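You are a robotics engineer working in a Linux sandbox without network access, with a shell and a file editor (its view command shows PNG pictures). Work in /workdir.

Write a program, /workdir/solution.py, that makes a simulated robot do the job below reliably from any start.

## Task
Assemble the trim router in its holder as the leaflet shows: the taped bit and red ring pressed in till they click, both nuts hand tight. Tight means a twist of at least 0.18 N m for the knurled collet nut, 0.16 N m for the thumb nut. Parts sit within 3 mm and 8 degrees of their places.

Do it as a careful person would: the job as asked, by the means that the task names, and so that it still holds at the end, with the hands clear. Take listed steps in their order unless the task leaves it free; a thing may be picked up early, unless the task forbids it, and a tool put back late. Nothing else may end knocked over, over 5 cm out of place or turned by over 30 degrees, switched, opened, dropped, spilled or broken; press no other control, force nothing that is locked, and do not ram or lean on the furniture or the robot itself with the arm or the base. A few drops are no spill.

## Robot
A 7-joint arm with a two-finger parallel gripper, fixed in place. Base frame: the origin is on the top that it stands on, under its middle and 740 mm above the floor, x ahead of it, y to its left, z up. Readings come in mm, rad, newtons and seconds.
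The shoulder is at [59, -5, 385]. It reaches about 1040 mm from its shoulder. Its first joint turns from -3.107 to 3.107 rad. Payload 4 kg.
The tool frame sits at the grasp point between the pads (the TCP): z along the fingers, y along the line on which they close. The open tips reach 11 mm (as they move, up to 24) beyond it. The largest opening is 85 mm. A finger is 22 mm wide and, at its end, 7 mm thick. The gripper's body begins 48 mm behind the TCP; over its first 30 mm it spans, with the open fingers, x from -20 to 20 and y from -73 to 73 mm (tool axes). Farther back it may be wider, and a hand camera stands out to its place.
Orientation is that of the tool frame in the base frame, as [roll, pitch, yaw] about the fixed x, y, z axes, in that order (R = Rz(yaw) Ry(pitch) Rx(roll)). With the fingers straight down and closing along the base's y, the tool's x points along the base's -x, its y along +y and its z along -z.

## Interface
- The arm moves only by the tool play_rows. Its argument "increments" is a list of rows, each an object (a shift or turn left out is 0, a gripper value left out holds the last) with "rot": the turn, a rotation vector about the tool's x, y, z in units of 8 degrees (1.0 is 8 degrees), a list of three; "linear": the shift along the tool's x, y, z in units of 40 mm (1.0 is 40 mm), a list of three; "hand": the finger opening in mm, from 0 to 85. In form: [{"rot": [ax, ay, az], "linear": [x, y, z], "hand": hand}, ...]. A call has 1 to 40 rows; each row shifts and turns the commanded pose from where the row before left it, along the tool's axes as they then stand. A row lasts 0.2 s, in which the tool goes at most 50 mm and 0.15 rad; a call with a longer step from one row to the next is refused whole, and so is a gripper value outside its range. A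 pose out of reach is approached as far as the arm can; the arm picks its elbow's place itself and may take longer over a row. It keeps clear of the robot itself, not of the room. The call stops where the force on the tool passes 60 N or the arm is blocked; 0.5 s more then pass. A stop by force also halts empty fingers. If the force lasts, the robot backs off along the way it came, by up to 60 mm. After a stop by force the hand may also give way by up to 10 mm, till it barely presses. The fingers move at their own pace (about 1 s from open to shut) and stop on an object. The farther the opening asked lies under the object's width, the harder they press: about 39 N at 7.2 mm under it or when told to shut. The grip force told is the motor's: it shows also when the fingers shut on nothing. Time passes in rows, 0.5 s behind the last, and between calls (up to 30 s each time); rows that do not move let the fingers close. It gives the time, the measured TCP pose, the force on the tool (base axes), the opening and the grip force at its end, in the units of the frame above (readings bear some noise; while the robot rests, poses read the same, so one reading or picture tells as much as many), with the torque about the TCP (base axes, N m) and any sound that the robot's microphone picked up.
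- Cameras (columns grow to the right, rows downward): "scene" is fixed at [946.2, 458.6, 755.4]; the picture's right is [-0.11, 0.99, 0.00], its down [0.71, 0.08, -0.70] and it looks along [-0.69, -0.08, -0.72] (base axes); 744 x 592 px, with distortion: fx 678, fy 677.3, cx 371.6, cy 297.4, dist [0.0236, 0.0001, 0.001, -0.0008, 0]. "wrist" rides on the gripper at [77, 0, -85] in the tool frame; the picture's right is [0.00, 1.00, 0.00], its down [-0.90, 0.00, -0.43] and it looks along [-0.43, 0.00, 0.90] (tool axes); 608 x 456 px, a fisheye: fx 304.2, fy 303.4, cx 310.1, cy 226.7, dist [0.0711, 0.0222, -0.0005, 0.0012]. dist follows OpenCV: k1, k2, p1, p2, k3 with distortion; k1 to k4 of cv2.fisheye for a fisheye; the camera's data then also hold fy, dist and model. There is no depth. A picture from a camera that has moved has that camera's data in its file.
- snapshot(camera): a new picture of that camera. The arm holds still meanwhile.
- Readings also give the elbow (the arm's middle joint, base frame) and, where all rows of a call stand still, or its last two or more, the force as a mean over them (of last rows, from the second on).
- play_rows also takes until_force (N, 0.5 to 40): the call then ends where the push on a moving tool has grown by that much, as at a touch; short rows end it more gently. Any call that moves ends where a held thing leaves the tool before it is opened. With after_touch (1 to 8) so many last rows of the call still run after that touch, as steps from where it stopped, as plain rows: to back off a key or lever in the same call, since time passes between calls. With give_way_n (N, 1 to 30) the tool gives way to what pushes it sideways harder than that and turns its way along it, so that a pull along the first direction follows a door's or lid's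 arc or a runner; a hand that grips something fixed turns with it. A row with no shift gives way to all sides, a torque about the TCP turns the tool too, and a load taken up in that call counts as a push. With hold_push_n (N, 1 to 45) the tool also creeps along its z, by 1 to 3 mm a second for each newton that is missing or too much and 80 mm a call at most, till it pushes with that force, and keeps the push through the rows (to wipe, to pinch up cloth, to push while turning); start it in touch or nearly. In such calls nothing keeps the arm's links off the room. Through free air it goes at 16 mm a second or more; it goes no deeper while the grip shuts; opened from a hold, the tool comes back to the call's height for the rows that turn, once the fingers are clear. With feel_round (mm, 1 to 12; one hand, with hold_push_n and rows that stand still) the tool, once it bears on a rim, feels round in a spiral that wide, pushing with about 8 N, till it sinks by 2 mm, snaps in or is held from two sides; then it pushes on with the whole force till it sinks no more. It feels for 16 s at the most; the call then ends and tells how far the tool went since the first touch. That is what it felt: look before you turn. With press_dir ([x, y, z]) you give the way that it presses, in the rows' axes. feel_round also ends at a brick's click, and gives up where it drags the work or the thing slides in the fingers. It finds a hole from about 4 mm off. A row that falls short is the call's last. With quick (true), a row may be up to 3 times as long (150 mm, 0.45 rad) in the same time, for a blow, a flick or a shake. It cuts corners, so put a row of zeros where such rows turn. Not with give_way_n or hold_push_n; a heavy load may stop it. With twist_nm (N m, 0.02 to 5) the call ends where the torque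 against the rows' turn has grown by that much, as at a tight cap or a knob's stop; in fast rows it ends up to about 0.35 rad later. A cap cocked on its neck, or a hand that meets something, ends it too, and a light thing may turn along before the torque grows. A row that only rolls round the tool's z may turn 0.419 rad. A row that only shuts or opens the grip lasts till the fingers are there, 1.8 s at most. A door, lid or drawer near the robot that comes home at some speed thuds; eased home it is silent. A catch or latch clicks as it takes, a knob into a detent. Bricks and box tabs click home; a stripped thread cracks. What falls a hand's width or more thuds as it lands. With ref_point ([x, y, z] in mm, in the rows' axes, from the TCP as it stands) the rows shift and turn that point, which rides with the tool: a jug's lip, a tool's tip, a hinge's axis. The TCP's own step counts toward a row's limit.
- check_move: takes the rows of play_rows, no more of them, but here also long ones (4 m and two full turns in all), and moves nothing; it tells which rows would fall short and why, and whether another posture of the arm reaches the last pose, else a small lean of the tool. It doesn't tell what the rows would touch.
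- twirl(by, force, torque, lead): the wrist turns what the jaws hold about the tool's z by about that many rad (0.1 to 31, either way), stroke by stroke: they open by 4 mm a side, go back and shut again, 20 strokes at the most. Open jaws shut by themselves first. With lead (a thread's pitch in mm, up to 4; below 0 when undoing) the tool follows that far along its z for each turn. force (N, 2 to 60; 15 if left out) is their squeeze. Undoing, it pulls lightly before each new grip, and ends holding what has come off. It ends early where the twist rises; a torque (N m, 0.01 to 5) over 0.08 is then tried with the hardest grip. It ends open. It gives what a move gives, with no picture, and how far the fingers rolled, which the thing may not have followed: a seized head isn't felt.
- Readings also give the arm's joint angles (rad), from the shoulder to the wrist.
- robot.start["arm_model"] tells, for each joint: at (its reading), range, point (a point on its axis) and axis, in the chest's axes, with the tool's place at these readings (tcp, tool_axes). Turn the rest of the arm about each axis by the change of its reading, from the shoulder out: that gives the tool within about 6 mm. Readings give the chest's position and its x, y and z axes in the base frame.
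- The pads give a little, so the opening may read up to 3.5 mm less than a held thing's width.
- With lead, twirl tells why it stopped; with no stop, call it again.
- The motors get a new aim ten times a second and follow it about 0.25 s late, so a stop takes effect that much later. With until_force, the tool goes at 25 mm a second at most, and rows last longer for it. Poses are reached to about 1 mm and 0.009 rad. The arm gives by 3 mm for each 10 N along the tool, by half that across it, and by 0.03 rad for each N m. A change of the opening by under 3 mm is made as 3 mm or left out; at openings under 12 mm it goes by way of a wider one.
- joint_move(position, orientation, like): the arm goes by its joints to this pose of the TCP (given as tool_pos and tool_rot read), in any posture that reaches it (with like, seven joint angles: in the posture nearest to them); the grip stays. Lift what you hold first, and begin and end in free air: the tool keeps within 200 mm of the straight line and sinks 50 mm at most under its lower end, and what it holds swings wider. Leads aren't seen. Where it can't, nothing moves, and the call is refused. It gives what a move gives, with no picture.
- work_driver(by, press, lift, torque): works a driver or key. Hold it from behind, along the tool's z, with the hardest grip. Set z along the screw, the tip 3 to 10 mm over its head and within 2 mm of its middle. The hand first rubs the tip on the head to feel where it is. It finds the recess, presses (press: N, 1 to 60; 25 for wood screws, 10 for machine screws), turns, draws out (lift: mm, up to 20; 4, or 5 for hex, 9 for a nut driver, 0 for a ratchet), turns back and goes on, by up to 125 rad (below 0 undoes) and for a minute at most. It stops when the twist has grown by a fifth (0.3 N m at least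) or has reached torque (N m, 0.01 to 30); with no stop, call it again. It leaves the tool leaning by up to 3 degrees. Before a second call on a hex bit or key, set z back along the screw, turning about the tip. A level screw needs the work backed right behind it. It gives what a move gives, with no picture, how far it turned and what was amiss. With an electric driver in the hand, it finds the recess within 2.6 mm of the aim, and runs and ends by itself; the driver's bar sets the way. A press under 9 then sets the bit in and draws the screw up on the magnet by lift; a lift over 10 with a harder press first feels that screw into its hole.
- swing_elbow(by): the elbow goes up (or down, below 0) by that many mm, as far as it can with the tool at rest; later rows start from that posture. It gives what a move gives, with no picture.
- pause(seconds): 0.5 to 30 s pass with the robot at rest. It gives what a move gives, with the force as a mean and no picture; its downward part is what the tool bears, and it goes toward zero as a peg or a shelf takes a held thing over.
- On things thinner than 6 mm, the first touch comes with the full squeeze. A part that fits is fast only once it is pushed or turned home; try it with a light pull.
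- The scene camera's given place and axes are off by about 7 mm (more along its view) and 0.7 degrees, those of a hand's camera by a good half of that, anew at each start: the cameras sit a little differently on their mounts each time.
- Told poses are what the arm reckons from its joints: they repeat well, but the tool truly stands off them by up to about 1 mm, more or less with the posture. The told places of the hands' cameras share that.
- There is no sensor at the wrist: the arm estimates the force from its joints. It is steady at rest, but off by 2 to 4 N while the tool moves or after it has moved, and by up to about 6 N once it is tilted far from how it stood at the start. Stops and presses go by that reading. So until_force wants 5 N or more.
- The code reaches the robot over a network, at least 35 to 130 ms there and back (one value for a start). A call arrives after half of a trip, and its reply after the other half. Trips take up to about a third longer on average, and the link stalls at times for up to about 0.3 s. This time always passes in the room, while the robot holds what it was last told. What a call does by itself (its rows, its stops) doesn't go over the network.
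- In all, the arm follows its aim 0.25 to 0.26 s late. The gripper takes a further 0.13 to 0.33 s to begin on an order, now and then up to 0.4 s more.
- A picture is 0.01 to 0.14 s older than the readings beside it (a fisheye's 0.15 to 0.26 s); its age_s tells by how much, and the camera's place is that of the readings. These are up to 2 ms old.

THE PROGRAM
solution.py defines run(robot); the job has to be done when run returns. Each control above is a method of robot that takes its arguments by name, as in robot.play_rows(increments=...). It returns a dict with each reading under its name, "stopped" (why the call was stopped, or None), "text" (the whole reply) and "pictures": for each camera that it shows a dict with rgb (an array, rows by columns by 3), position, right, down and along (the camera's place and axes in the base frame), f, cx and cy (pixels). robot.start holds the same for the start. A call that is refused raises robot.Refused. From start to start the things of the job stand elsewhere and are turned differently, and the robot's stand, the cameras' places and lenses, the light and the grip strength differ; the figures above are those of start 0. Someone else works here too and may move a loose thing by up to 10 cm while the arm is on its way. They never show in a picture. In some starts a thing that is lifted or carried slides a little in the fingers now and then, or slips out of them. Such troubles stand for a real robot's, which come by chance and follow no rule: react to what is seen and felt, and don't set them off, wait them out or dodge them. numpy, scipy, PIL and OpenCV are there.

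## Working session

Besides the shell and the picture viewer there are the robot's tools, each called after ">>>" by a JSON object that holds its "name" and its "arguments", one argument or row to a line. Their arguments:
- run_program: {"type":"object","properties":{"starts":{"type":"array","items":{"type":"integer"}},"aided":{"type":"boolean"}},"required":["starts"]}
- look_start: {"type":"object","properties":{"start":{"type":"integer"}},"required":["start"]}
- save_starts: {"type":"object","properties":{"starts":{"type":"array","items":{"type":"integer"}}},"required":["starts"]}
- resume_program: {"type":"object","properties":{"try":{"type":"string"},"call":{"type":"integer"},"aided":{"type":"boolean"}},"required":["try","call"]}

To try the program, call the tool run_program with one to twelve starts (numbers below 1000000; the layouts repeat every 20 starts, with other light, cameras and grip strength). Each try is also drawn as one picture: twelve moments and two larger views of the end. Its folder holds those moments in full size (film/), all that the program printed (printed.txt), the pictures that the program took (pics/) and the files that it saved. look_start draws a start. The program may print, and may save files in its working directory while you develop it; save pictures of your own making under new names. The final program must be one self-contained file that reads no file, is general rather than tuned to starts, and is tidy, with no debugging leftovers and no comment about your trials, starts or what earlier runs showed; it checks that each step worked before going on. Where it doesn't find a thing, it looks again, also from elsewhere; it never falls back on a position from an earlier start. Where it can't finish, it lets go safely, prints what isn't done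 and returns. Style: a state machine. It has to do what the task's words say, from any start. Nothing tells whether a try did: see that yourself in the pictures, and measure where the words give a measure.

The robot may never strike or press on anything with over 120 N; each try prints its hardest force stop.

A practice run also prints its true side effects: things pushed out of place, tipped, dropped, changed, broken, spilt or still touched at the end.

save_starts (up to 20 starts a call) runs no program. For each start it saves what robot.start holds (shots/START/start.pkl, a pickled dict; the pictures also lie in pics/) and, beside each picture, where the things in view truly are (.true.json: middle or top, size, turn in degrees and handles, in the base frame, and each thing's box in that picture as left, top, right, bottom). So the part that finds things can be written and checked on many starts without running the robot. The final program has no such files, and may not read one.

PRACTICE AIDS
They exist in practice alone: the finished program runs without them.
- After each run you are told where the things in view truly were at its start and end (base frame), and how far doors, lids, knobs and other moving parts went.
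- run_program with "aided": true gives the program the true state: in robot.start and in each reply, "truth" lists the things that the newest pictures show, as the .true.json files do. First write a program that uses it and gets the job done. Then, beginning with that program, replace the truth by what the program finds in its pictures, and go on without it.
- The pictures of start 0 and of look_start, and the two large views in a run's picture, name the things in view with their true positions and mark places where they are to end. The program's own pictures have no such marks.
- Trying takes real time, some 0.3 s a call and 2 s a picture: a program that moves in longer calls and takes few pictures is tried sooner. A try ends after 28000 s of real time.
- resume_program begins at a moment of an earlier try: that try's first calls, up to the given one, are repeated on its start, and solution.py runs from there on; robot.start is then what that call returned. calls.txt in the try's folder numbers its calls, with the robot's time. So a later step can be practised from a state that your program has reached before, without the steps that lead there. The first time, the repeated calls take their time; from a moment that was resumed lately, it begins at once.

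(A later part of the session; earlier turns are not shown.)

View /workdir/pics/tmp.png

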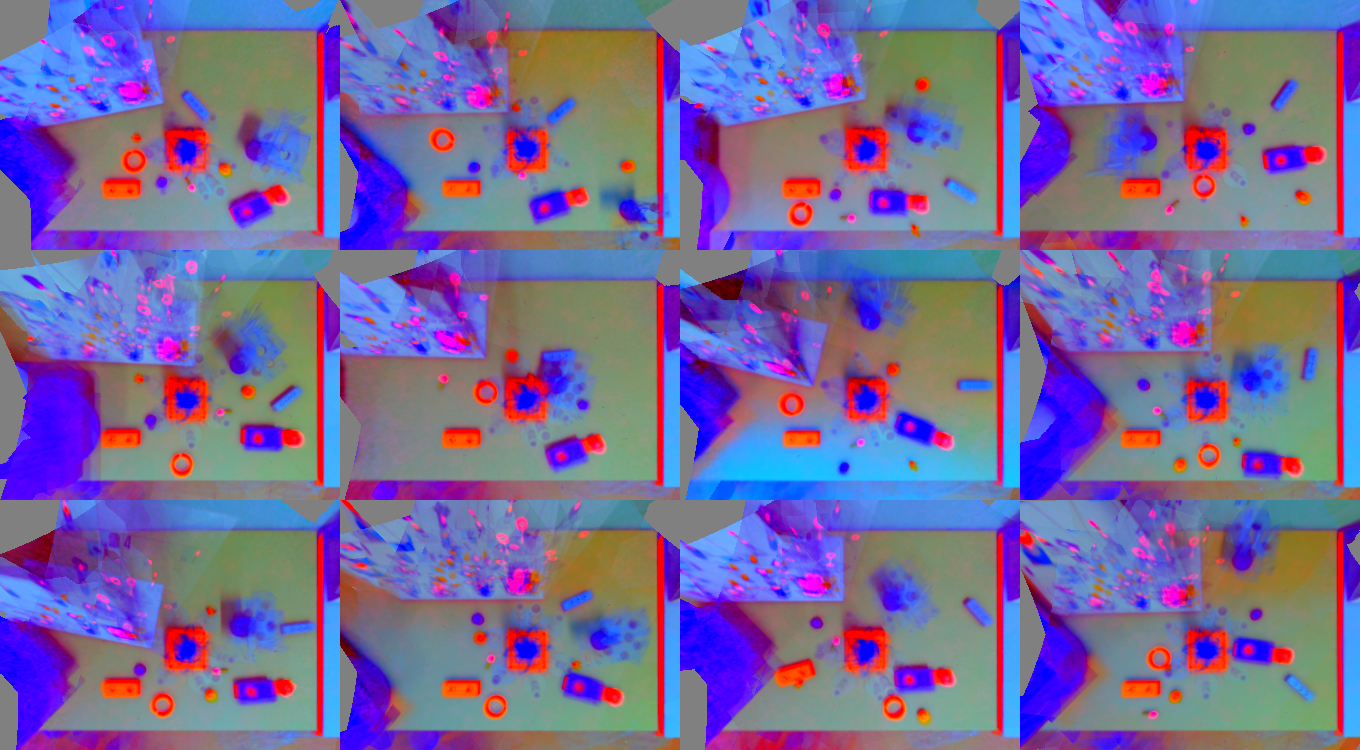

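```bash
cd /workdir && ls -R . | grep -v '^runs' | head -80 && cat src/a_shapes.py
```

```text
.:
__pycache__
dev
kin.py
pics
shots
solution.py
src
start0
tab.py

./__pycache__:
solution.cpython-313.pyc

./dev:
D.pkl
T8.pkl
bitpics.pkl
cam.py
cv8.pkl
devlib.py
e1.py
e2.py
e3.py
e4.py
e5.py
h1.py
lg.sh
load.py
m1.py
m2.py
m3.py
m4.py
m5.py
meas.py
mk.sh
prep.py
q1.py
q2.py
q3.py
q4.py
q5.py
q6.py
t1.py
t2.py
v.pkl
wb.pkl
x1.py
x2.py
x3.py
xlib.py

./pics:
leaf0.png
scenes0.png
scenes1.png
scenes2.png
scenes3.png
scenes4.png
tmp.png
tmp2.png
tmp3.png
wrists.png

./runs:
002_start18
003_start2
004_start8
005_start8
006_start0
006_start1
006_start13
006_start4
007_start8
008_start8
009_start8
010_start8
011_start8
012_start10
012_start11
"""Assembles the trim router in its holder, in the order of the leaflet.

The program knows the shapes of the parts and finds them by fitting their edges to
the pictures of the hand camera. A state machine takes each part through the same
round: find, pick up, carry, seat, fasten, inspect. Lengths are in mm, angles in rad,
poses are 4 x 4 matrices in the base frame unless said otherwise.
"""
import enum
import functools
import itertools
from dataclasses import dataclass, field

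import cv2
import numpy as np
from scipy.spatial.transform import Rotation

X, Y, Z = np.eye(3)
DEGREE = np.pi / 180


# ------------------------------------------------------------------------ poses

def frame(at=(0, 0, 0), turn=(0, 0, 0)):
    pose = np.eye(4)
    pose[:3, :3] = cv2.Rodrigues(np.array(turn, float))[0]
    pose[:3, 3] = at
    return pose


def turned(axis, angle):
    return frame(turn=np.multiply(axis, angle))


def raised(pose, height):
    return frame(Z * height) @ pose


def inverse(pose):
    return np.linalg.inv(pose)


def placed(pose, points):
    return np.asarray(points, float) @ pose[:3, :3].T + pose[:3, 3]


def turn_of(pose):
    return Rotation.from_matrix(pose[:3, :3]).as_rotvec()


def yaw_of(pose):
    return np.arctan2(pose[1, 0], pose[0, 0])


def tilt_of(pose):
    return np.arccos(np.clip(pose[2, 2], -1, 1))


def wrapped(angle):
    return (angle + np.pi) % (2 * np.pi) - np.pi


def norm(vectors):
    return np.linalg.norm(vectors, axis=-1)


# ----------------------------------------------------------------------- shapes

def line_edge(start, end, step):
    start, end = np.asarray(start, float), np.asarray(end, float)
    length = norm(end - start)
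    count = max(2, int(length / step))
    share = (np.arange(count)[:, None] + 1) / (count + 1)
    return start + share * (end - start), np.tile((end - start) / length, (count, 1))


def circle_edge(x, y, z, radius, step):
    angle = np.linspace(0, 2 * np.pi, max(10, int(2 * np.pi * radius / step)), endpoint=False)
    cos, sin, one = np.cos(angle), np.sin(angle), np.ones(len(angle))
    return np.c_[x + radius * cos, y + radius * sin, z * one], np.c_[-sin, cos, 0 * one]


class Round:
    """A turned solid, given by (z, radius) pairs, with a bore and a slit toward -y."""

    def __init__(self, *outline, at=(0, 0), bore=0.0, slit=0.0, blunt=()):
        self.z, self.radius = np.array(outline, float).T
        self.at, self.bore, self.slit, self.blunt = np.array(at, float), bore, slit, blunt

    def distance(self, points):
        """About how far points lie outside; below zero inside."""
        x, y, z = points[..., 0] - self.at[0], points[..., 1] - self.at[1], points[..., 2]
        radius = np.hypot(x, y)
        outside = np.maximum(radius - np.interp(z, self.z, self.radius),
                             np.maximum(self.z[0] - z, z - self.z[-1]))
        if self.bore:
            outside = np.maximum(outside, self.bore - radius)
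        if self.slit:
            outside = np.maximum(outside, -y * self.slit - np.abs(x))
        return outside

    def edges(self, eye, step):
        rims = [(z, r) for z, r in zip(self.z, self.radius) if r and z not in self.blunt]
        rims += [(z, self.bore) for z in self.z[[0, -1]] if self.bore]
        found = [circle_edge(*self.at, z, r, step) for z, r in rims]
        away = eye[:2] - self.at
        for i in range(len(self.z) - 1):
            z, r = self.z[i:i + 2], self.radius[i:i + 2]
            cos = (r[0] + (r[1] - r[0]) / (z[1] - z[0]) * (eye[2] - z[0])) / max(norm(away), 1e-6)
            if abs(cos) < 1 and z[1] - z[0] > 2.5:
                for angle in np.arctan2(away[1], away[0]) + np.array([-1, 1]) * np.arccos(cos):
                    ends = np.c_[self.at + np.outer(r, [np.cos(angle), np.sin(angle)]), z]
                    found.append(line_edge(*ends, step))
        if self.slit:
            solid = [np.abs(p[:, 0] - self.at[0]) > (self.at[1] - p[:, 1]) * self.slit
                     for p, _ in found]
            found = [(p[keep], t[keep]) for (p, t), keep in zip(found, solid)]
            for side in (-self.slit, self.slit):
                corners = [np.r_[self.at + r * np.array([side, -1]) / np.hypot(side, 1), z]
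                           for r, z in ((self.bore, self.z[0]), (self.bore, self.z[-1]),
                                        (self.radius[-1], self.z[-1]), (self.radius[0], self.z[0]))]
                found += [line_edge(corners[i - 1], corners[i], step / 2) for i in range(4)]
        return found

    def skin(self, step):
        levels = np.linspace(self.z[0], self.z[-1], 2 + int((self.z[-1] - self.z[0]) / step))
        rings = [(z, np.interp(z, self.z, self.radius)) for z in levels]
        rings += [(z, (r + self.bore) / 2) for z, r in zip(self.z[[0, -1]], self.radius[[0, -1]])]
        return np.vstack([circle_edge(*self.at, z, r, step)[0] for z, r in rings])


class Slab:
    """A box, given by its ranges along x, y and z, with (x, y, radius) holes along z."""

    def __init__(self, x, y, z, holes=(), sharp=True):
        self.low, self.high = np.sort(np.array([x, y, z], float)).T
        self.holes, self.sharp = holes, sharp

    def distance(self, points):
        outside = np.maximum(self.low - points, points - self.high).max(axis=-1)
        for x, y, radius in self.holes:
            outside = np.maximum(outside, radius - np.hypot(points[..., 0] - x, points[..., 1] - y))
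        return outside

    def edges(self, eye, step):
        if not self.sharp:
            return []
        corners = np.array(list(itertools.product(*zip(self.low, self.high))))
        found = [line_edge(corners[i], corners[i + bit], step)
                 for i in range(8) for bit in (1, 2, 4) if not i & bit]
        face = self.high[2] if eye[2] > self.high[2] else self.low[2]
        return found + [circle_edge(x, y, face, radius, step * 0.7) for x, y, radius in self.holes]

    def skin(self, step):
        lines = [np.linspace(a, b, 2 + int((b - a) / step)) for a, b in zip(self.low, self.high)]
        grid = np.stack(np.meshgrid(*lines), axis=-1).reshape(-1, 3)
        return grid[((grid == self.low) | (grid == self.high)).any(axis=1)]


class Shape:
    """A union of solids. The first `painted` of them have the colour `paint`."""

    def __init__(self, *solids, paint=None, painted=1, step=9):
        self.solids, self.paint, self.painted = solids, paint, painted
        self.skin = np.vstack([solid.skin(step) for solid in solids])
        self.middle = (self.skin.min(axis=0) + self.skin.max(axis=0)) / 2
        self.radius = norm(self.skin - self.middle).max()

    def distance(self, points):
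        return np.min([solid.distance(points) for solid in self.solids], axis=0)

    def edges(self, eye, step):
        """Points and tangents of the edges and outlines that an eye at this place may see."""
        found = [edge for solid in self.solids for edge in solid.edges(eye, step)]
        return np.vstack([points for points, _ in found]), np.vstack([way for _, way in found])


@dataclass(eq=False)
class Body:
    """A shape at a pose; `match` is the share of its edges that the pictures showed there."""
    shape: Shape
    pose: np.ndarray
    match: float = 0.0

    @property
    def middle(self):
        return placed(self.pose, self.shape.middle)

    @property
    def skin(self):
        return placed(self.pose, self.shape.skin)

    def distance(self, points):
        return self.shape.distance(placed(inverse(self.pose), points))

    def gap(self, others, floor=0.0):
        """The least distance to the other bodies and to a floor, told up to 30 mm."""
        skin = self.skin
        least = min(30.0, skin[:, 2].min() - floor)
        for other in others:
            near = norm(skin - other.middle) < other.shape.radius + least
            if near.any():
                least = min(least, other.distance(skin[near]).min(),
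                            self.distance(other.skin).min())
        return least


def tip_reach(width):
    """How far the finger tips stand beyond the TCP at this opening."""
    return np.sqrt(57.5 ** 2 - (width / 2 - 5.5) ** 2) - 32.8


@functools.lru_cache(maxsize=None)
def hand_shape(width):
    """The gripper with its cameras and the wrist, in the tool frame."""
    tip, half = tip_reach(width), width / 2
    solids = [Slab((-20, 20), (-40, 40), (-92, -48)), Round((-310, 45), (-88, 45)),
              Slab((45, 108), (-18, 18), (-125, -84)), Slab((-62, -40), (-22, 22), (-126, -86)),
              Slab((40, 82), (-47, 47), (-178, -138))]
    for side in (-1, 1):
        solids += [Slab((-11, 11), side * (half + np.array([0, 7.5])), (tip - 38, tip)),
                   Slab((-9, 9), side * (half + np.array([5, 13])), (tip - 38, tip - 12)),
                   Slab((-19, 19), side * (half + np.array([0, 20])), (tip - 55, tip - 34)),
                   Slab((-20, 20), side * np.array([max(half - 8, 0), max(half + 32, 65)]),
                        (-92, tip - 42 if half > 30 else tip - 52))]
    return Shape(*solids)


PIN_HOLES = ((-42, 19), (-42, -19), (38, 20), (38, -20), (38, 0))

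HOLDER = Shape(Slab((-55, 55), (-55, 55), (0, 35),
                    [(x, y, 3.75) for x in (-44, 44) for y in (-44, 44)]), paint="wood")
MOTOR = Shape(Slab((-30, 30), (-30, 30), (6, 81), sharp=False),
              Round((81.2, 25), (132, 25), (137, 22), blunt=[132]),
              Round((137.1, 8.5), (162, 8.5), bore=6.25),
              Slab((-2.5, 2.5), (-28, -24.8), (81.2, 126.2)), paint="blue")
COLLET = Shape(Round((0, 5.75), (23.3, 5.75), bore=4.05), paint="brass")
COLLET_NUT = Shape(Round((0, 12.8), (15, 12.8), bore=8.8, blunt=[15]),
                   Round((15, 12.8), (18.3, 12.8), bore=4.6, blunt=[15]), paint="black", painted=2)
BIT = Shape(Round((29, 5.6), (31, 6.8), (39.3, 6.8), (46, 0), blunt=[31]),
            Round((0, 2.7), (1.5, 3.75), (25.5, 3.75), blunt=[1.5]),
            Round((25.5, 3.2), (29, 3.2), blunt=[25.5, 29]), paint="red")
COLLAR = Shape(Round((0, 29.55), (13.8, 29.55), bore=25.4, slit=0.135), paint="orange")
BASE = Shape(Slab((-51, 51), (-29, 29), (80, 86), [(-15.2, 0, 12)]),
             Round((0, 29.5), (34, 29.5), at=(-15.2, 0), bore=25.4, slit=0.135),
             Round((34, 29.3), (80, 29.3), at=(-15.2, 0), bore=25.4, blunt=[34, 80]),
             *[Round((86, 3), (top - 1, 3), (top, 2), at=at, blunt=[86, top - 1])
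               for at, top in zip(PIN_HOLES, (91.6, 91.6, 101, 101, 118))], paint="steel")
PLATE = Shape(Slab((-51, 51), (-29, 29), (0, 6),
                   [(-15.1, 0, 16.1)] + [(x, y, 3.5) for x, y in PIN_HOLES]), paint="black")
RING = Shape(Round((0, 15.5), (6, 15.5), bore=8.9), paint="red")
FENCE = Shape(Slab((-12, 12), (-45, 45), (0, 14), [(0, y, 3.5) for y in (-20, 0, 20)]),
              paint="steel")
THUMB_NUT = Shape(Round((0, 13.5), (16, 13.5), bore=3.05), paint="brass")
BLOCK = Shape(Slab((-50, 50), (-20, 20), (0, 18), [(-25, 0, 4.4), (25, 0, 6.3)]), paint="wood")
STAND = Shape(Slab((-120, 120), (-150, 230), (0, 105)), Round((0, 50), (450, 50), at=(60, 0)),
              Round((0, 40), (900, 40), at=(-70, 178)), step=40)
REST = Shape(Slab((-85, 85), (-20, 20), (0, 16)), paint="wood")
LEAFLET = Shape(*[Slab((-212, 212), (-98 + 0.51 * z, 98), (z, z + 15)) for z in range(0, 265, 15)],
                step=40)
WALL = Shape(Slab((-900, 500), (0, 100), (0, 900)), step=200)
```

```bash
cd /workdir && cat src/b_seeing.py
```

```text
# ----------------------------------------------------------------------- seeing

class Shot:
    """One picture with its camera. `mount` corrects the camera's told pose."""

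    def __init__(self, picture, mount=np.eye(4), hand=None):
        self.picture, self.hand = picture, hand
        self.told = np.eye(4)
        axes = np.column_stack([picture["right"], picture["down"], picture["along"]])
        self.told[:3, :3] = Rotation.from_matrix(axes).as_matrix()
        self.told[:3, 3] = picture["position"]
        self.camera = self.told @ mount
        self.focal = np.array([picture["f"], picture.get("fy", picture["f"])])
        self.centre = np.array([picture["cx"], picture["cy"]])
        self.lens = np.array(picture.get("dist", np.zeros(5)), float)
        self.fisheye = picture.get("model") == "fisheye"
        self.rgb = cv2.GaussianBlur(picture["rgb"].astype(np.float32), (0, 0), 0.6)
        self.size = np.array(self.rgb.shape[1::-1])

    @property
    def eye(self):
        return self.camera[:3, 3]

    def project(self, points, camera=None):
        camera = self.camera if camera is None else camera
        seen = (points - camera[:3, 3]) @ camera[:3, :3]
        side, k = norm(seen[..., :2]) + 1e-9, self.lens
        if self.fisheye:
            angle = np.arctan2(side, seen[..., 2])
            bent = angle * np.polyval([k[3], k[2], k[1], k[0], 1], angle ** 2)
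        else:
            slope = side / np.maximum(seen[..., 2], 1e-3)
            bent = slope * np.polyval([k[4], k[1], k[0], 1], slope ** 2)
        return seen[..., :2] * (bent / side)[..., None] * self.focal + self.centre

    def rays(self, pixels):
        flat = (np.asarray(pixels, float) - self.centre) / self.focal
        bent, k = norm(flat) + 1e-9, self.lens
        terms = [k[3], k[2], k[1], k[0], 1] if self.fisheye else [k[4], k[1], k[0], 1]
        straight = bent
        for _ in range(8):
            straight = bent / np.polyval(terms, straight ** 2)
        angle = straight if self.fisheye else np.arctan(straight)
        seen = np.concatenate([flat * (np.sin(angle) / bent)[..., None],
                               np.cos(angle)[..., None]], axis=-1)
        return seen @ self.camera[:3, :3].T

    def point_at(self, pixels, height):
        """Where the rays of these pixels meet a level plane."""
        rays = self.rays(pixels)
        return self.eye + rays * (height - self.eye[2]) / np.minimum(rays[..., 2:], -0.05)

    def inside(self, pixels, margin=3):
        return ((pixels > margin) & (pixels < self.size - 1 - margin)).all(axis=-1)

    def pixel_size(self, point):
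        return norm(point - self.eye) / self.focal[0]

    def shows(self, points, bodies):
        """Which points lie in the picture and are hidden neither by a body nor by the hand."""
        pixels = self.project(points)
        free = self.inside(pixels)
        if self.hand is not None:
            free &= sample(self.hand_outline, pixels) < 0.5
        ways = self.eye - points
        ways /= norm(ways)[:, None]
        for body in bodies:
            along = ((body.middle - points) * ways).sum(axis=1)
            near = norm(points + ways * np.maximum(along, 0)[:, None] - body.middle)
            test = free & (near < body.shape.radius)
            if test.any():
                first = max(0.0, along[test].min() - body.shape.radius)
                steps = np.r_[0.5, 1.1, np.arange(first + 2, along[test].max() + body.shape.radius,
                                                  1.2 + body.shape.radius / 40)]
                trail = points[test, None] + ways[test, None] * steps[:, None]
                free[test] = body.distance(trail).min(axis=1) > -0.12
        return free

    def hand_outline(self):
        mask = np.zeros(self.size[::-1], np.uint8)
        for solid in self.hand.shape.solids[:1] + self.hand.shape.solids[5:]:
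            pixels = self.project(placed(self.hand.pose, solid.skin(12)))
            cv2.fillConvexPoly(mask, cv2.convexHull(pixels.round().astype(np.int32)), 1)
        return cv2.dilate(mask, np.ones((3, 3), np.uint8)).astype(np.float32)

    def edge_maps(self):
        """For each of eight directions, how clearly an edge crosses it at each pixel."""
        dx, dy = (cv2.Sobel(self.rgb, cv2.CV_32F, i, 1 - i, scale=0.125) for i in (1, 0))
        xx, xy, yy = (dx * dx).sum(axis=2), (dx * dy).sum(axis=2), (dy * dy).sum(axis=2)
        slopes = [np.sqrt(np.abs(xx * c * c + 2 * xy * c * s + yy * s * s), dtype=np.float32)
                  for c, s in ((np.cos(a), np.sin(a)) for a in np.arange(8) * np.pi / 8)]
        clear = [np.maximum(slopes[i] - 1.3 * slopes[i - 4] - 0.7, 0) for i in range(8)]
        return np.array([cv2.GaussianBlur(c / (c + 4), (0, 0), 0.7) for c in clear])


def sample(image, pixels):
    flat = np.asarray(pixels, np.float32).reshape(-1, 1, 2)
    rows = [cv2.remap(image, flat[i:i + 30000], None, cv2.INTER_LINEAR,
                      borderMode=cv2.BORDER_REPLICATE) for i in range(0, len(flat), 30000)]
    return np.concatenate(rows).reshape(np.shape(pixels)[:-1] + image.shape[2:])


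class Outline:
    """The edges of a body that one picture should show, and where it does show them."""

    def __init__(self, shot, body, others=(), spacing=3.0):
        self.shot, self.body = shot, body
        points, ways = body.shape.edges(placed(inverse(body.pose), shot.eye),
                                        spacing * shot.pixel_size(body.middle))
        world = placed(body.pose, points)
        shown = shot.shows(world, [body, *others]) & (world[:, 2] > -1)
        self.points, self.ways = points[shown], ways[shown]

    def trace(self):
        """The edge points in the picture, with the directions across them."""
        pixels = self.shot.project(placed(self.body.pose, self.points))
        along = self.shot.project(placed(self.body.pose, self.points + 0.1 * self.ways)) - pixels
        along /= norm(along)[:, None] + 1e-9
        return pixels, np.c_[-along[:, 1], along[:, 0]]

    def snap(self, reach):
        """Looks across each edge point, up to `reach` pixels, for the nearest clear edge."""
        pixels, self.across = self.trace()
        if not len(pixels):
            self.found, self.weight, self.offset = pixels, np.zeros(0), np.zeros(0)
            return
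        steps = np.arange(-reach - 1, reach + 1.01, 0.25)
        line = pixels[:, None] + self.across[:, None] * steps[:, None]
        along = (self.across[:, ::-1] * [1, -1])[:, None]
        profile = sum(sample(self.shot.rgb, line + along * side) for side in (-1, 0, 1)) / 3
        slope = cv2.GaussianBlur(norm(profile[:, 4:] - profile[:, :-4]), (5, 1), 1)
        before, here, after = slope[:, :-2], slope[:, 1:-1], slope[:, 2:]
        steps = steps[3:-3]
        peaks = here * (here >= before) * (here > after)
        best = np.arange(len(pixels)), np.argmax(peaks * np.exp(-(steps / reach) ** 2), axis=1)
        bend = np.minimum(before[best] - 2 * here[best] + after[best], -1e-6)
        self.offset = steps[best[1]] + np.clip((before - after)[best] / (2 * bend), -1, 1) / 4
        self.found = pixels + self.across * self.offset[:, None]
        self.weight = np.clip((peaks[best] - 2.5) / 12, 0, 1)

    def misses(self, pose, camera):
        """How far, in pixels, the edges found lie from those of the body at this pose."""
        pixels = self.shot.project(placed(pose, self.points), camera)
        return ((pixels - self.found) * self.across).sum(axis=1)

    def agreement(self):
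        return np.sqrt(self.weight) * np.exp(-(self.offset / 0.9) ** 4)


def solve(misses, weights, spread, start, scale):
    """Robust least squares over small corrections, each with the spread that it may have."""
    free = np.flatnonzero(spread)
    change = start.copy()
    for _ in range(4):
        error = misses(change)
        nudges = np.eye(len(spread))[free] * 1e-4
        slopes = np.array([(misses(change + nudge) - error) / 1e-4 for nudge in nudges])
        trust = weights / (1 + (error / scale) ** 2) ** 2
        prior = 1 / spread[free] ** 2
        change[free] -= np.linalg.solve((slopes * trust) @ slopes.T + np.diag(prior),
                                        (slopes * trust) @ error + prior * change[free])
    return change


def fit(body, shots, spread, others=(), axes=np.eye(4), reaches=(4, 2.5, 1.5, 1.5)):
    """The body moved so that its edges lie on those in the pictures.

    `spread` tells how far it may shift along and turn about the three `axes`.
    """
    pivot = frame(body.middle, turn_of(axes))
    local = inverse(pivot) @ body.pose
    spread, change = np.array(spread, float), np.zeros(6)
    fitted = Body(body.shape, body.pose)

    def moved(by):
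        return pivot @ frame(by[:3], by[3:]) @ local

    def misses(by):
        return np.concatenate([o.misses(moved(by), o.shot.camera) for o in outlines])

    for i, reach in enumerate(reaches):
        if i in (0, 2):
            outlines = [Outline(shot, fitted, others) for shot in shots]
        for outline in outlines:
            outline.snap(reach)
        weights = np.concatenate([outline.weight for outline in outlines])
        change = solve(misses, weights, spread, change, reach / 2)
        fitted.pose = moved(change)
    for outline in outlines:
        outline.snap(1.5)
    agreement = np.concatenate([outline.agreement() for outline in outlines])
    fitted.match = agreement.sum() / max(len(agreement), 20 * len(shots))
    return fitted


def best_shift(outline, reach):
    """The shift in the picture, up to `reach` pixels, that lays most of an outline on edges."""
    pixels, across = outline.trace()
    if len(pixels) < 10:
        return 0.0, np.zeros(2)
    steps = np.arange(-reach, reach + 1)
    bins = np.round(np.arctan2(across[:, 1], across[:, 0]) / (np.pi / 8)).astype(int) % 8
    columns, rows = (np.clip(pixels[:, i, None].round().astype(int) + steps, 0,
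                             outline.shot.size[i] - 1) for i in (0, 1))
    score = outline.shot.edge_maps[bins[:, None, None], rows[:, :, None], columns[:, None, :]]
    score = score.mean(axis=0)
    row, column = np.unravel_index(score.argmax(), score.shape)
    return score[row, column], steps[[column, row]]


def search(shape, poses, shot, reach, spread, others=(), keep=3):
    """Tries a shape at these poses, each shifted level by up to `reach` mm; the best fit."""
    tried = []
    for pose in poses:
        body = Body(shape, pose)
        pixels = int(min(45, reach / shot.pixel_size(body.middle)) + 1)
        score, shift = best_shift(Outline(shot, body, others, spacing=5), pixels)
        middle = shot.point_at(shot.project(body.middle) + shift, body.middle[2])
        tried.append((score, Body(shape, frame(middle - body.middle) @ pose)))
    tried.sort(key=lambda entry: -entry[0])
    return max((fit(body, [shot], spread, others) for _, body in tried[:keep]),
               key=lambda body: body.match)


def calibrate(shots, holder, motor):
    """Finds the hand camera's true mount from views all round the motor.

    Corrects the shots and the two bodies in place and returns the mount.
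    """
    bodies, loose = [holder, motor], (12, 12, 12, 0.02, 0.02, 0.03)
    outlines = []
    for shot, (i, body) in itertools.product(shots, enumerate(bodies)):
        others = [bodies[1 - i]] if body is holder else []
        outline = Outline(shot, search(body.shape, [body.pose], shot, 14, loose, others), others)
        outline.snap(1.5)
        outline.weight *= outline.body.match > 0.4
        outline.body = body
        outlines.append(outline)
    starts = {body: body.pose for body in bodies}

    def poses(by):
        together = frame((by[6], by[7], 0), Z * by[8])
        return {holder: starts[holder] @ together,
                motor: starts[motor] @ together @ frame((by[9], by[10], 0), Z * by[11])}

    def misses(by):
        mount, now = frame(by[:3], by[3:6]), poses(by)
        return np.concatenate([o.misses(now[o.body], o.shot.told @ mount) for o in outlines])

    spread = np.array([5, 5, 8, 0.01, 0.01, 0.01, 20, 20, 0.1, 0.5, 0.5, 0.01])
    change = np.zeros(12)
    for scale in (20, 3, 1, 0.75, 0.75):
        change = solve(misses, np.concatenate([o.weight for o in outlines]), spread, change, scale)
        mount = frame(change[:3], change[3:6])
        for shot in shots:
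            shot.camera = shot.told @ mount
        for body, pose in poses(change).items():
            body.pose = pose
        if scale < 5:
            outlines = [Outline(shot, body, [motor] if body is holder else [])
                        for shot in shots for body in bodies]
            for outline in outlines:
                outline.snap(1 + scale / 1.5)
    for body in bodies:
        body.match = np.concatenate([o.agreement() for o in outlines if o.body is body]).mean()
    return mount
```

```bash
cd /workdir && cat src/c_arm.py src/d_parts.py
```

```text
# -------------------------------------------------------------------------- arm

SHOULDER = np.array([60.0, 0.0, 385.0])
UPPER_ARM, FOREARM, HAND = 421.0, 314.5, 309.5
FULL_REACH = 722.0
HEADROOM = 118.0


class Setback(Exception):
    """Something did not go as planned."""


def tool_pose(at, heading, lean=(0, 0, 0)):
    """The tool pointing down with its camera toward `heading`, then leant by a rotation vector."""
    return frame(at, lean) @ turned(Z, heading) @ turned(X, np.pi)


def bearing(point):
    return np.arctan2(point[1] - SHOULDER[1], point[0] - SHOULDER[0])


def stance_of(pose):
    """A tool pose as the wrist's bearing, radius and height, the lean about x and y, and the roll."""
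    wrist = placed(pose, -HAND * Z)
    axis = np.cross(-Z, pose[:3, 2])
    lean = axis * np.arctan2(norm(axis), -pose[2, 2]) / max(norm(axis), 1e-9)
    roll = wrapped(yaw_of(frame(turn=-lean) @ pose) - bearing(wrist))
    return np.array([bearing(wrist), norm((wrist - SHOULDER)[:2]), wrist[2], *lean[:2], roll])


def pose_of(stance):
    azimuth, radius, height, *lean, roll = stance
    wrist = (SHOULDER[0] + radius * np.cos(azimuth), SHOULDER[1] + radius * np.sin(azimuth), height)
    return tool_pose(wrist, azimuth + roll, (*lean, 0)) @ frame(HAND * Z)


def reachable(pose):
    """Whether the arm, with its elbow up, takes this tool pose well inside its joint ranges."""
    wrist = placed(pose, -HAND * Z) - SHOULDER
    reach = norm(wrist)
    if not 249 < reach <= FULL_REACH or norm(wrist[:2]) < 170:
        return False
    side = np.cross(Z, wrist) / norm(wrist[:2])
    rise = np.arccos((UPPER_ARM ** 2 + reach ** 2 - FOREARM ** 2) / (2 * UPPER_ARM * reach))
    forearm = (wrist - placed(turned(side, -rise), wrist * UPPER_ARM / reach)) / FOREARM
    hinge = np.cross(forearm, pose[:3, 2])
    hinge *= np.copysign(1, hinge @ side) / max(norm(hinge), 1e-9)
    return (forearm @ pose[:3, 2] > np.cos(1.85) and -hinge @ pose[:3, 1] > np.cos(2.8)
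            and abs(stance_of(pose)[5]) < 2.8)


def line(start, goal, step=45.0, turn=0.13):
    """Poses in even steps on the straight way from `start` to `goal`."""
    shift, swing = goal[:3, 3] - start[:3, 3], turn_of(inverse(start) @ goal)
    count = int(max(norm(shift) / step, norm(swing) / turn)) + 1
    return [frame(shift * share) @ start @ frame(turn=swing * share)
            for share in np.arange(1, count + 1) / count]


def sweep(start, goal):
    """Poses on the way from one stance to another, drawn in where the arm is too short."""
    change = goal - start
    length = (norm(change[:3] * (max(start[1], goal[1]), 1, 1)) + HAND * norm(change[3:5])) / 40
    count = int(max(length, (abs(change[0] + change[5]) + norm(change[3:5])) / 0.13)) + 1
    stances = start + np.outer(np.arange(1, count + 1) / count, change)
    longest = np.sqrt(np.maximum((FULL_REACH + 2) ** 2 - (stances[:, 2] - SHOULDER[2]) ** 2, 0))
    stances[:, 1] = np.minimum(stances[:, 1], longest)
    return [pose_of(stance) for stance in [*stances, stances[-1]]]


class Arm:
    """Moves the tool and knows what it holds: `load` is a body in the tool frame, or None."""

    def __init__(self, robot):
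        self.robot, self.mount, self.load = robot, np.eye(4), None
        self.note(robot.start)

    def note(self, reply):
        self.reply = reply
        self.pose = frame(reply["tool_pos"],
                          Rotation.from_euler("xyz", reply["tool_rot"]).as_rotvec())
        self.aim = self.pose
        self.width, self.joints = reply["gripper_width"], reply["joint angles"]
        self.force = np.array(reply.get("mean force", reply["ft_force"]))
        return reply["stopped"]

    def hand(self, pose=None, width=None):
        return Body(hand_shape(round(self.width if width is None else width)),
                    self.pose if pose is None else pose)

    def held(self, pose=None):
        return Body(self.load.shape, (self.pose if pose is None else pose) @ self.load.pose)

    def gap(self, pose, obstacles, floor=0):
        """How much room the hand and its load have at this pose."""
        bodies = [self.hand(pose)] + ([self.held(pose)] if self.load else [])
        return min(body.gap(obstacles, floor) for body in bodies)

    def clear(self, poses, obstacles, room, floor=0):
        return all(self.gap(pose, obstacles, floor) > room
                   for ends in itertools.pairwise(poses) for pose in line(*ends, 22))

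    def play(self, poses, **options):
        """Goes through these poses, a row each. Returns why it was stopped, or None.

        Rows count from the commanded pose, round which the readings scatter; `aim` follows it.
        """
        steps = [inverse(a) @ b for a, b in itertools.pairwise([self.aim, *poses])]
        rows = [{"linear": (step[:3, 3].round(4) / 40).tolist(),
                 "rot": (turn_of(step).round(7) / (8 * DEGREE)).tolist()} for step in steps]
        for first in range(0, len(rows), 40):
            stopped = self.note(self.robot.play_rows(increments=rows[first:first + 40], **options))
            if stopped:
                return stopped
        miss = inverse(poses[-1]) @ self.pose
        if norm(miss[:3, 3]) < 1.6 and norm(turn_of(miss)) < 0.015:
            self.aim = poses[-1] @ frame(0.3 * miss[:3, 3], 0.3 * turn_of(miss))
        return None

    def follow(self, poses):
        """Goes through free air and comes to rest."""
        stopped = self.play(poses + poses[-1:])
        if stopped or (self.load and self.reply["finger_force"] < 3):
            raise Setback(f"the move ended early ({stopped or 'the grip went slack'})")

    def go(self, goal, step=45.0):
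        self.follow(line(self.aim, goal, step))

    def travel(self, goal, obstacles):
        """Takes the lowest way to the goal that is clear of the obstacles."""
        start, end = stance_of(self.pose), stance_of(goal)
        start[5] = self.joints[6] + wrapped(start[5] - self.joints[6])
        if abs(placed(turned(Z, -start[0]), self.reply["elbow"] - SHOULDER)[1]) > 140:
            self.note(self.robot.swing_elbow(by=200))
        room = [min(self.gap(pose, obstacles), 18) - 2.5 for pose in (self.pose, goal)]
        floor = HEADROOM if norm((goal - self.pose)[:2, 3]) > 130 else 0
        for height in (0, *range(400, 760, 30)):
            above = [np.r_[s[:2], max(s[2], height), s[3:]] for s in (start, end)]
            up, over, down = (sweep(*ends) for ends in itertools.pairwise([start, *above, end]))
            if (self.clear([up[-1], *over], obstacles, 18 if height else min(room), floor)
                    and self.clear([self.pose, *up], obstacles, room[0])
                    and self.clear([over[-1], *down], obstacles, room[1])):
                return self.follow(up + over + down)
        raise Setback("there is no clear way")

    def feel(self, goal, force=6.0, step=4.0):
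        """Goes slowly toward the goal and tells whether it touched something on the way."""
        stopped = self.play(line(self.aim, goal, step) + [goal], until_force=force)
        if self.load and self.reply["finger_force"] < 3:
            raise Setback("the part slipped out of the fingers")
        return bool(stopped)

    def set_hand(self, width):
        aim, row = self.aim, {"hand": float(np.clip(width, 0, 85))}
        self.note(self.robot.play_rows(increments=[row]))
        self.aim = aim

    def shot(self):
        picture = self.robot.snapshot(camera="wrist")["pictures"]["wrist"]
        return Shot(picture, self.mount, self.hand())


# ------------------------------------------------------------------------ parts

@dataclass(eq=False)
class Part:
    """A part to be fitted.

    It belongs at `seat` in the frame of its `mate` and first meets it `entry` mm higher.
    The pads take it across `width` at `pinch`, and their tips go `bite` mm lower.
    `sides` is the number of turns in which it fits, 0 for a round part.
    """
    name: str
    shape: Shape
    mate: str
    seat: tuple
    entry: float
    width: float
    pinch: tuple
    bite: float
    sides: int = 0
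    grips: tuple = tuple(np.arange(24) * np.pi / 12)
    clicks: bool = False
    twist: float = 0.0


LENGTHWISE, CROSSWISE = (0, np.pi), (np.pi / 2, -np.pi / 2)
STEPS = (
    Part("collet", COLLET, "motor", (0, 0, 144), 18, 11.5, (0, 0, 19), 4.5),
    Part("collet nut", COLLET_NUT, "motor", (0, 0, 152), 15, 25.6, (0, 0, 10), 7.5, twist=0.18),
    Part("bit", BIT, "motor", (0, 0, 146), 24.5, 13.6, (0, 0, 35), 5.5, clicks=True),
    Part("collar", COLLAR, "motor", (0, 0, 81.2), 56, 59.1, (0, 0, 11), 3, 1),
    Part("base", BASE, "motor", (15.2, 0, 95), 42, 58, (-8, 0, 83), 6, 1, LENGTHWISE),
    Part("sole plate", PLATE, "base", (0, 0, 86), 32, 58, (0, 0, 3), 2, 1, LENGTHWISE),
    Part("ring", RING, "sole plate", (-15.1, 0, 0), 6, 31, (0, 0, 4.5), 1.5, clicks=True),
    Part("fence", FENCE, "base", (38, 0, 92), 26, 24, (0, 0, 7), 5, 2, CROSSWISE),
    Part("thumb nut", THUMB_NUT, "base", (38, 0, 106), 12, 27, (0, 0, 8), 5.5, twist=0.16),
)


@dataclass
class Plan:
    """How a part is to be moved: the tool in the part's frame, and where the part goes."""
    grasp: np.ndarray
    opening: float
    goal: np.ndarray
    final: bool = True


def grasp_at(point, heading, lean, width, bite):
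    """The tool leant about its closing axis, with its lowest corner `bite` mm under the point."""
    aside = np.clip(lean / (45 * DEGREE), -1, 1) * np.clip(11 - 0.7 * bite, 0, 7)
    beyond = (bite - (11 - abs(aside)) * abs(np.sin(lean))) / np.cos(lean)
    return tool_pose(point, heading) @ turned(Y, lean) @ frame((aside, 0, beyond - tip_reach(width)))


def upright(body):
    return tilt_of(body.pose) < 20 * DEGREE


def grasps(part, body, leans):
    """Tool poses that take the part as it stands or lies."""
    point = placed(body.pose, part.pinch)
    if upright(body):
        headings, bite = yaw_of(body.pose) + np.array(part.grips), part.bite
    else:
        headings = np.arctan2(body.pose[1, 2], body.pose[0, 2]) + np.array(LENGTHWISE)
        bite = min(point[2] - 1.2, 7)
    return [grasp_at(point, heading, lean * DEGREE, part.width, bite)
            for lean in leans for heading in headings]


def seats(part, mate):
    """The poses in which the part is assembled."""
    count = part.sides or 24
    return [mate.pose @ frame(part.seat, Z * 2 * np.pi * i / count) for i in range(count)]


def room_for(tool, width, obstacles, rise):
    """The hand's room on the way down to a tool pose; below zero if it can't get there."""
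    if not (reachable(tool) and reachable(raised(tool, rise))):
        return -1.0
    hands = [Body(hand_shape(round(width)), raised(tool, height))
             for height in np.linspace(0, rise, 4)]
    if hands[0].skin[:, 2].min() < 0.3:
        return -1.0
    return min(hand.gap(obstacles, floor=-30) for hand in hands)
```

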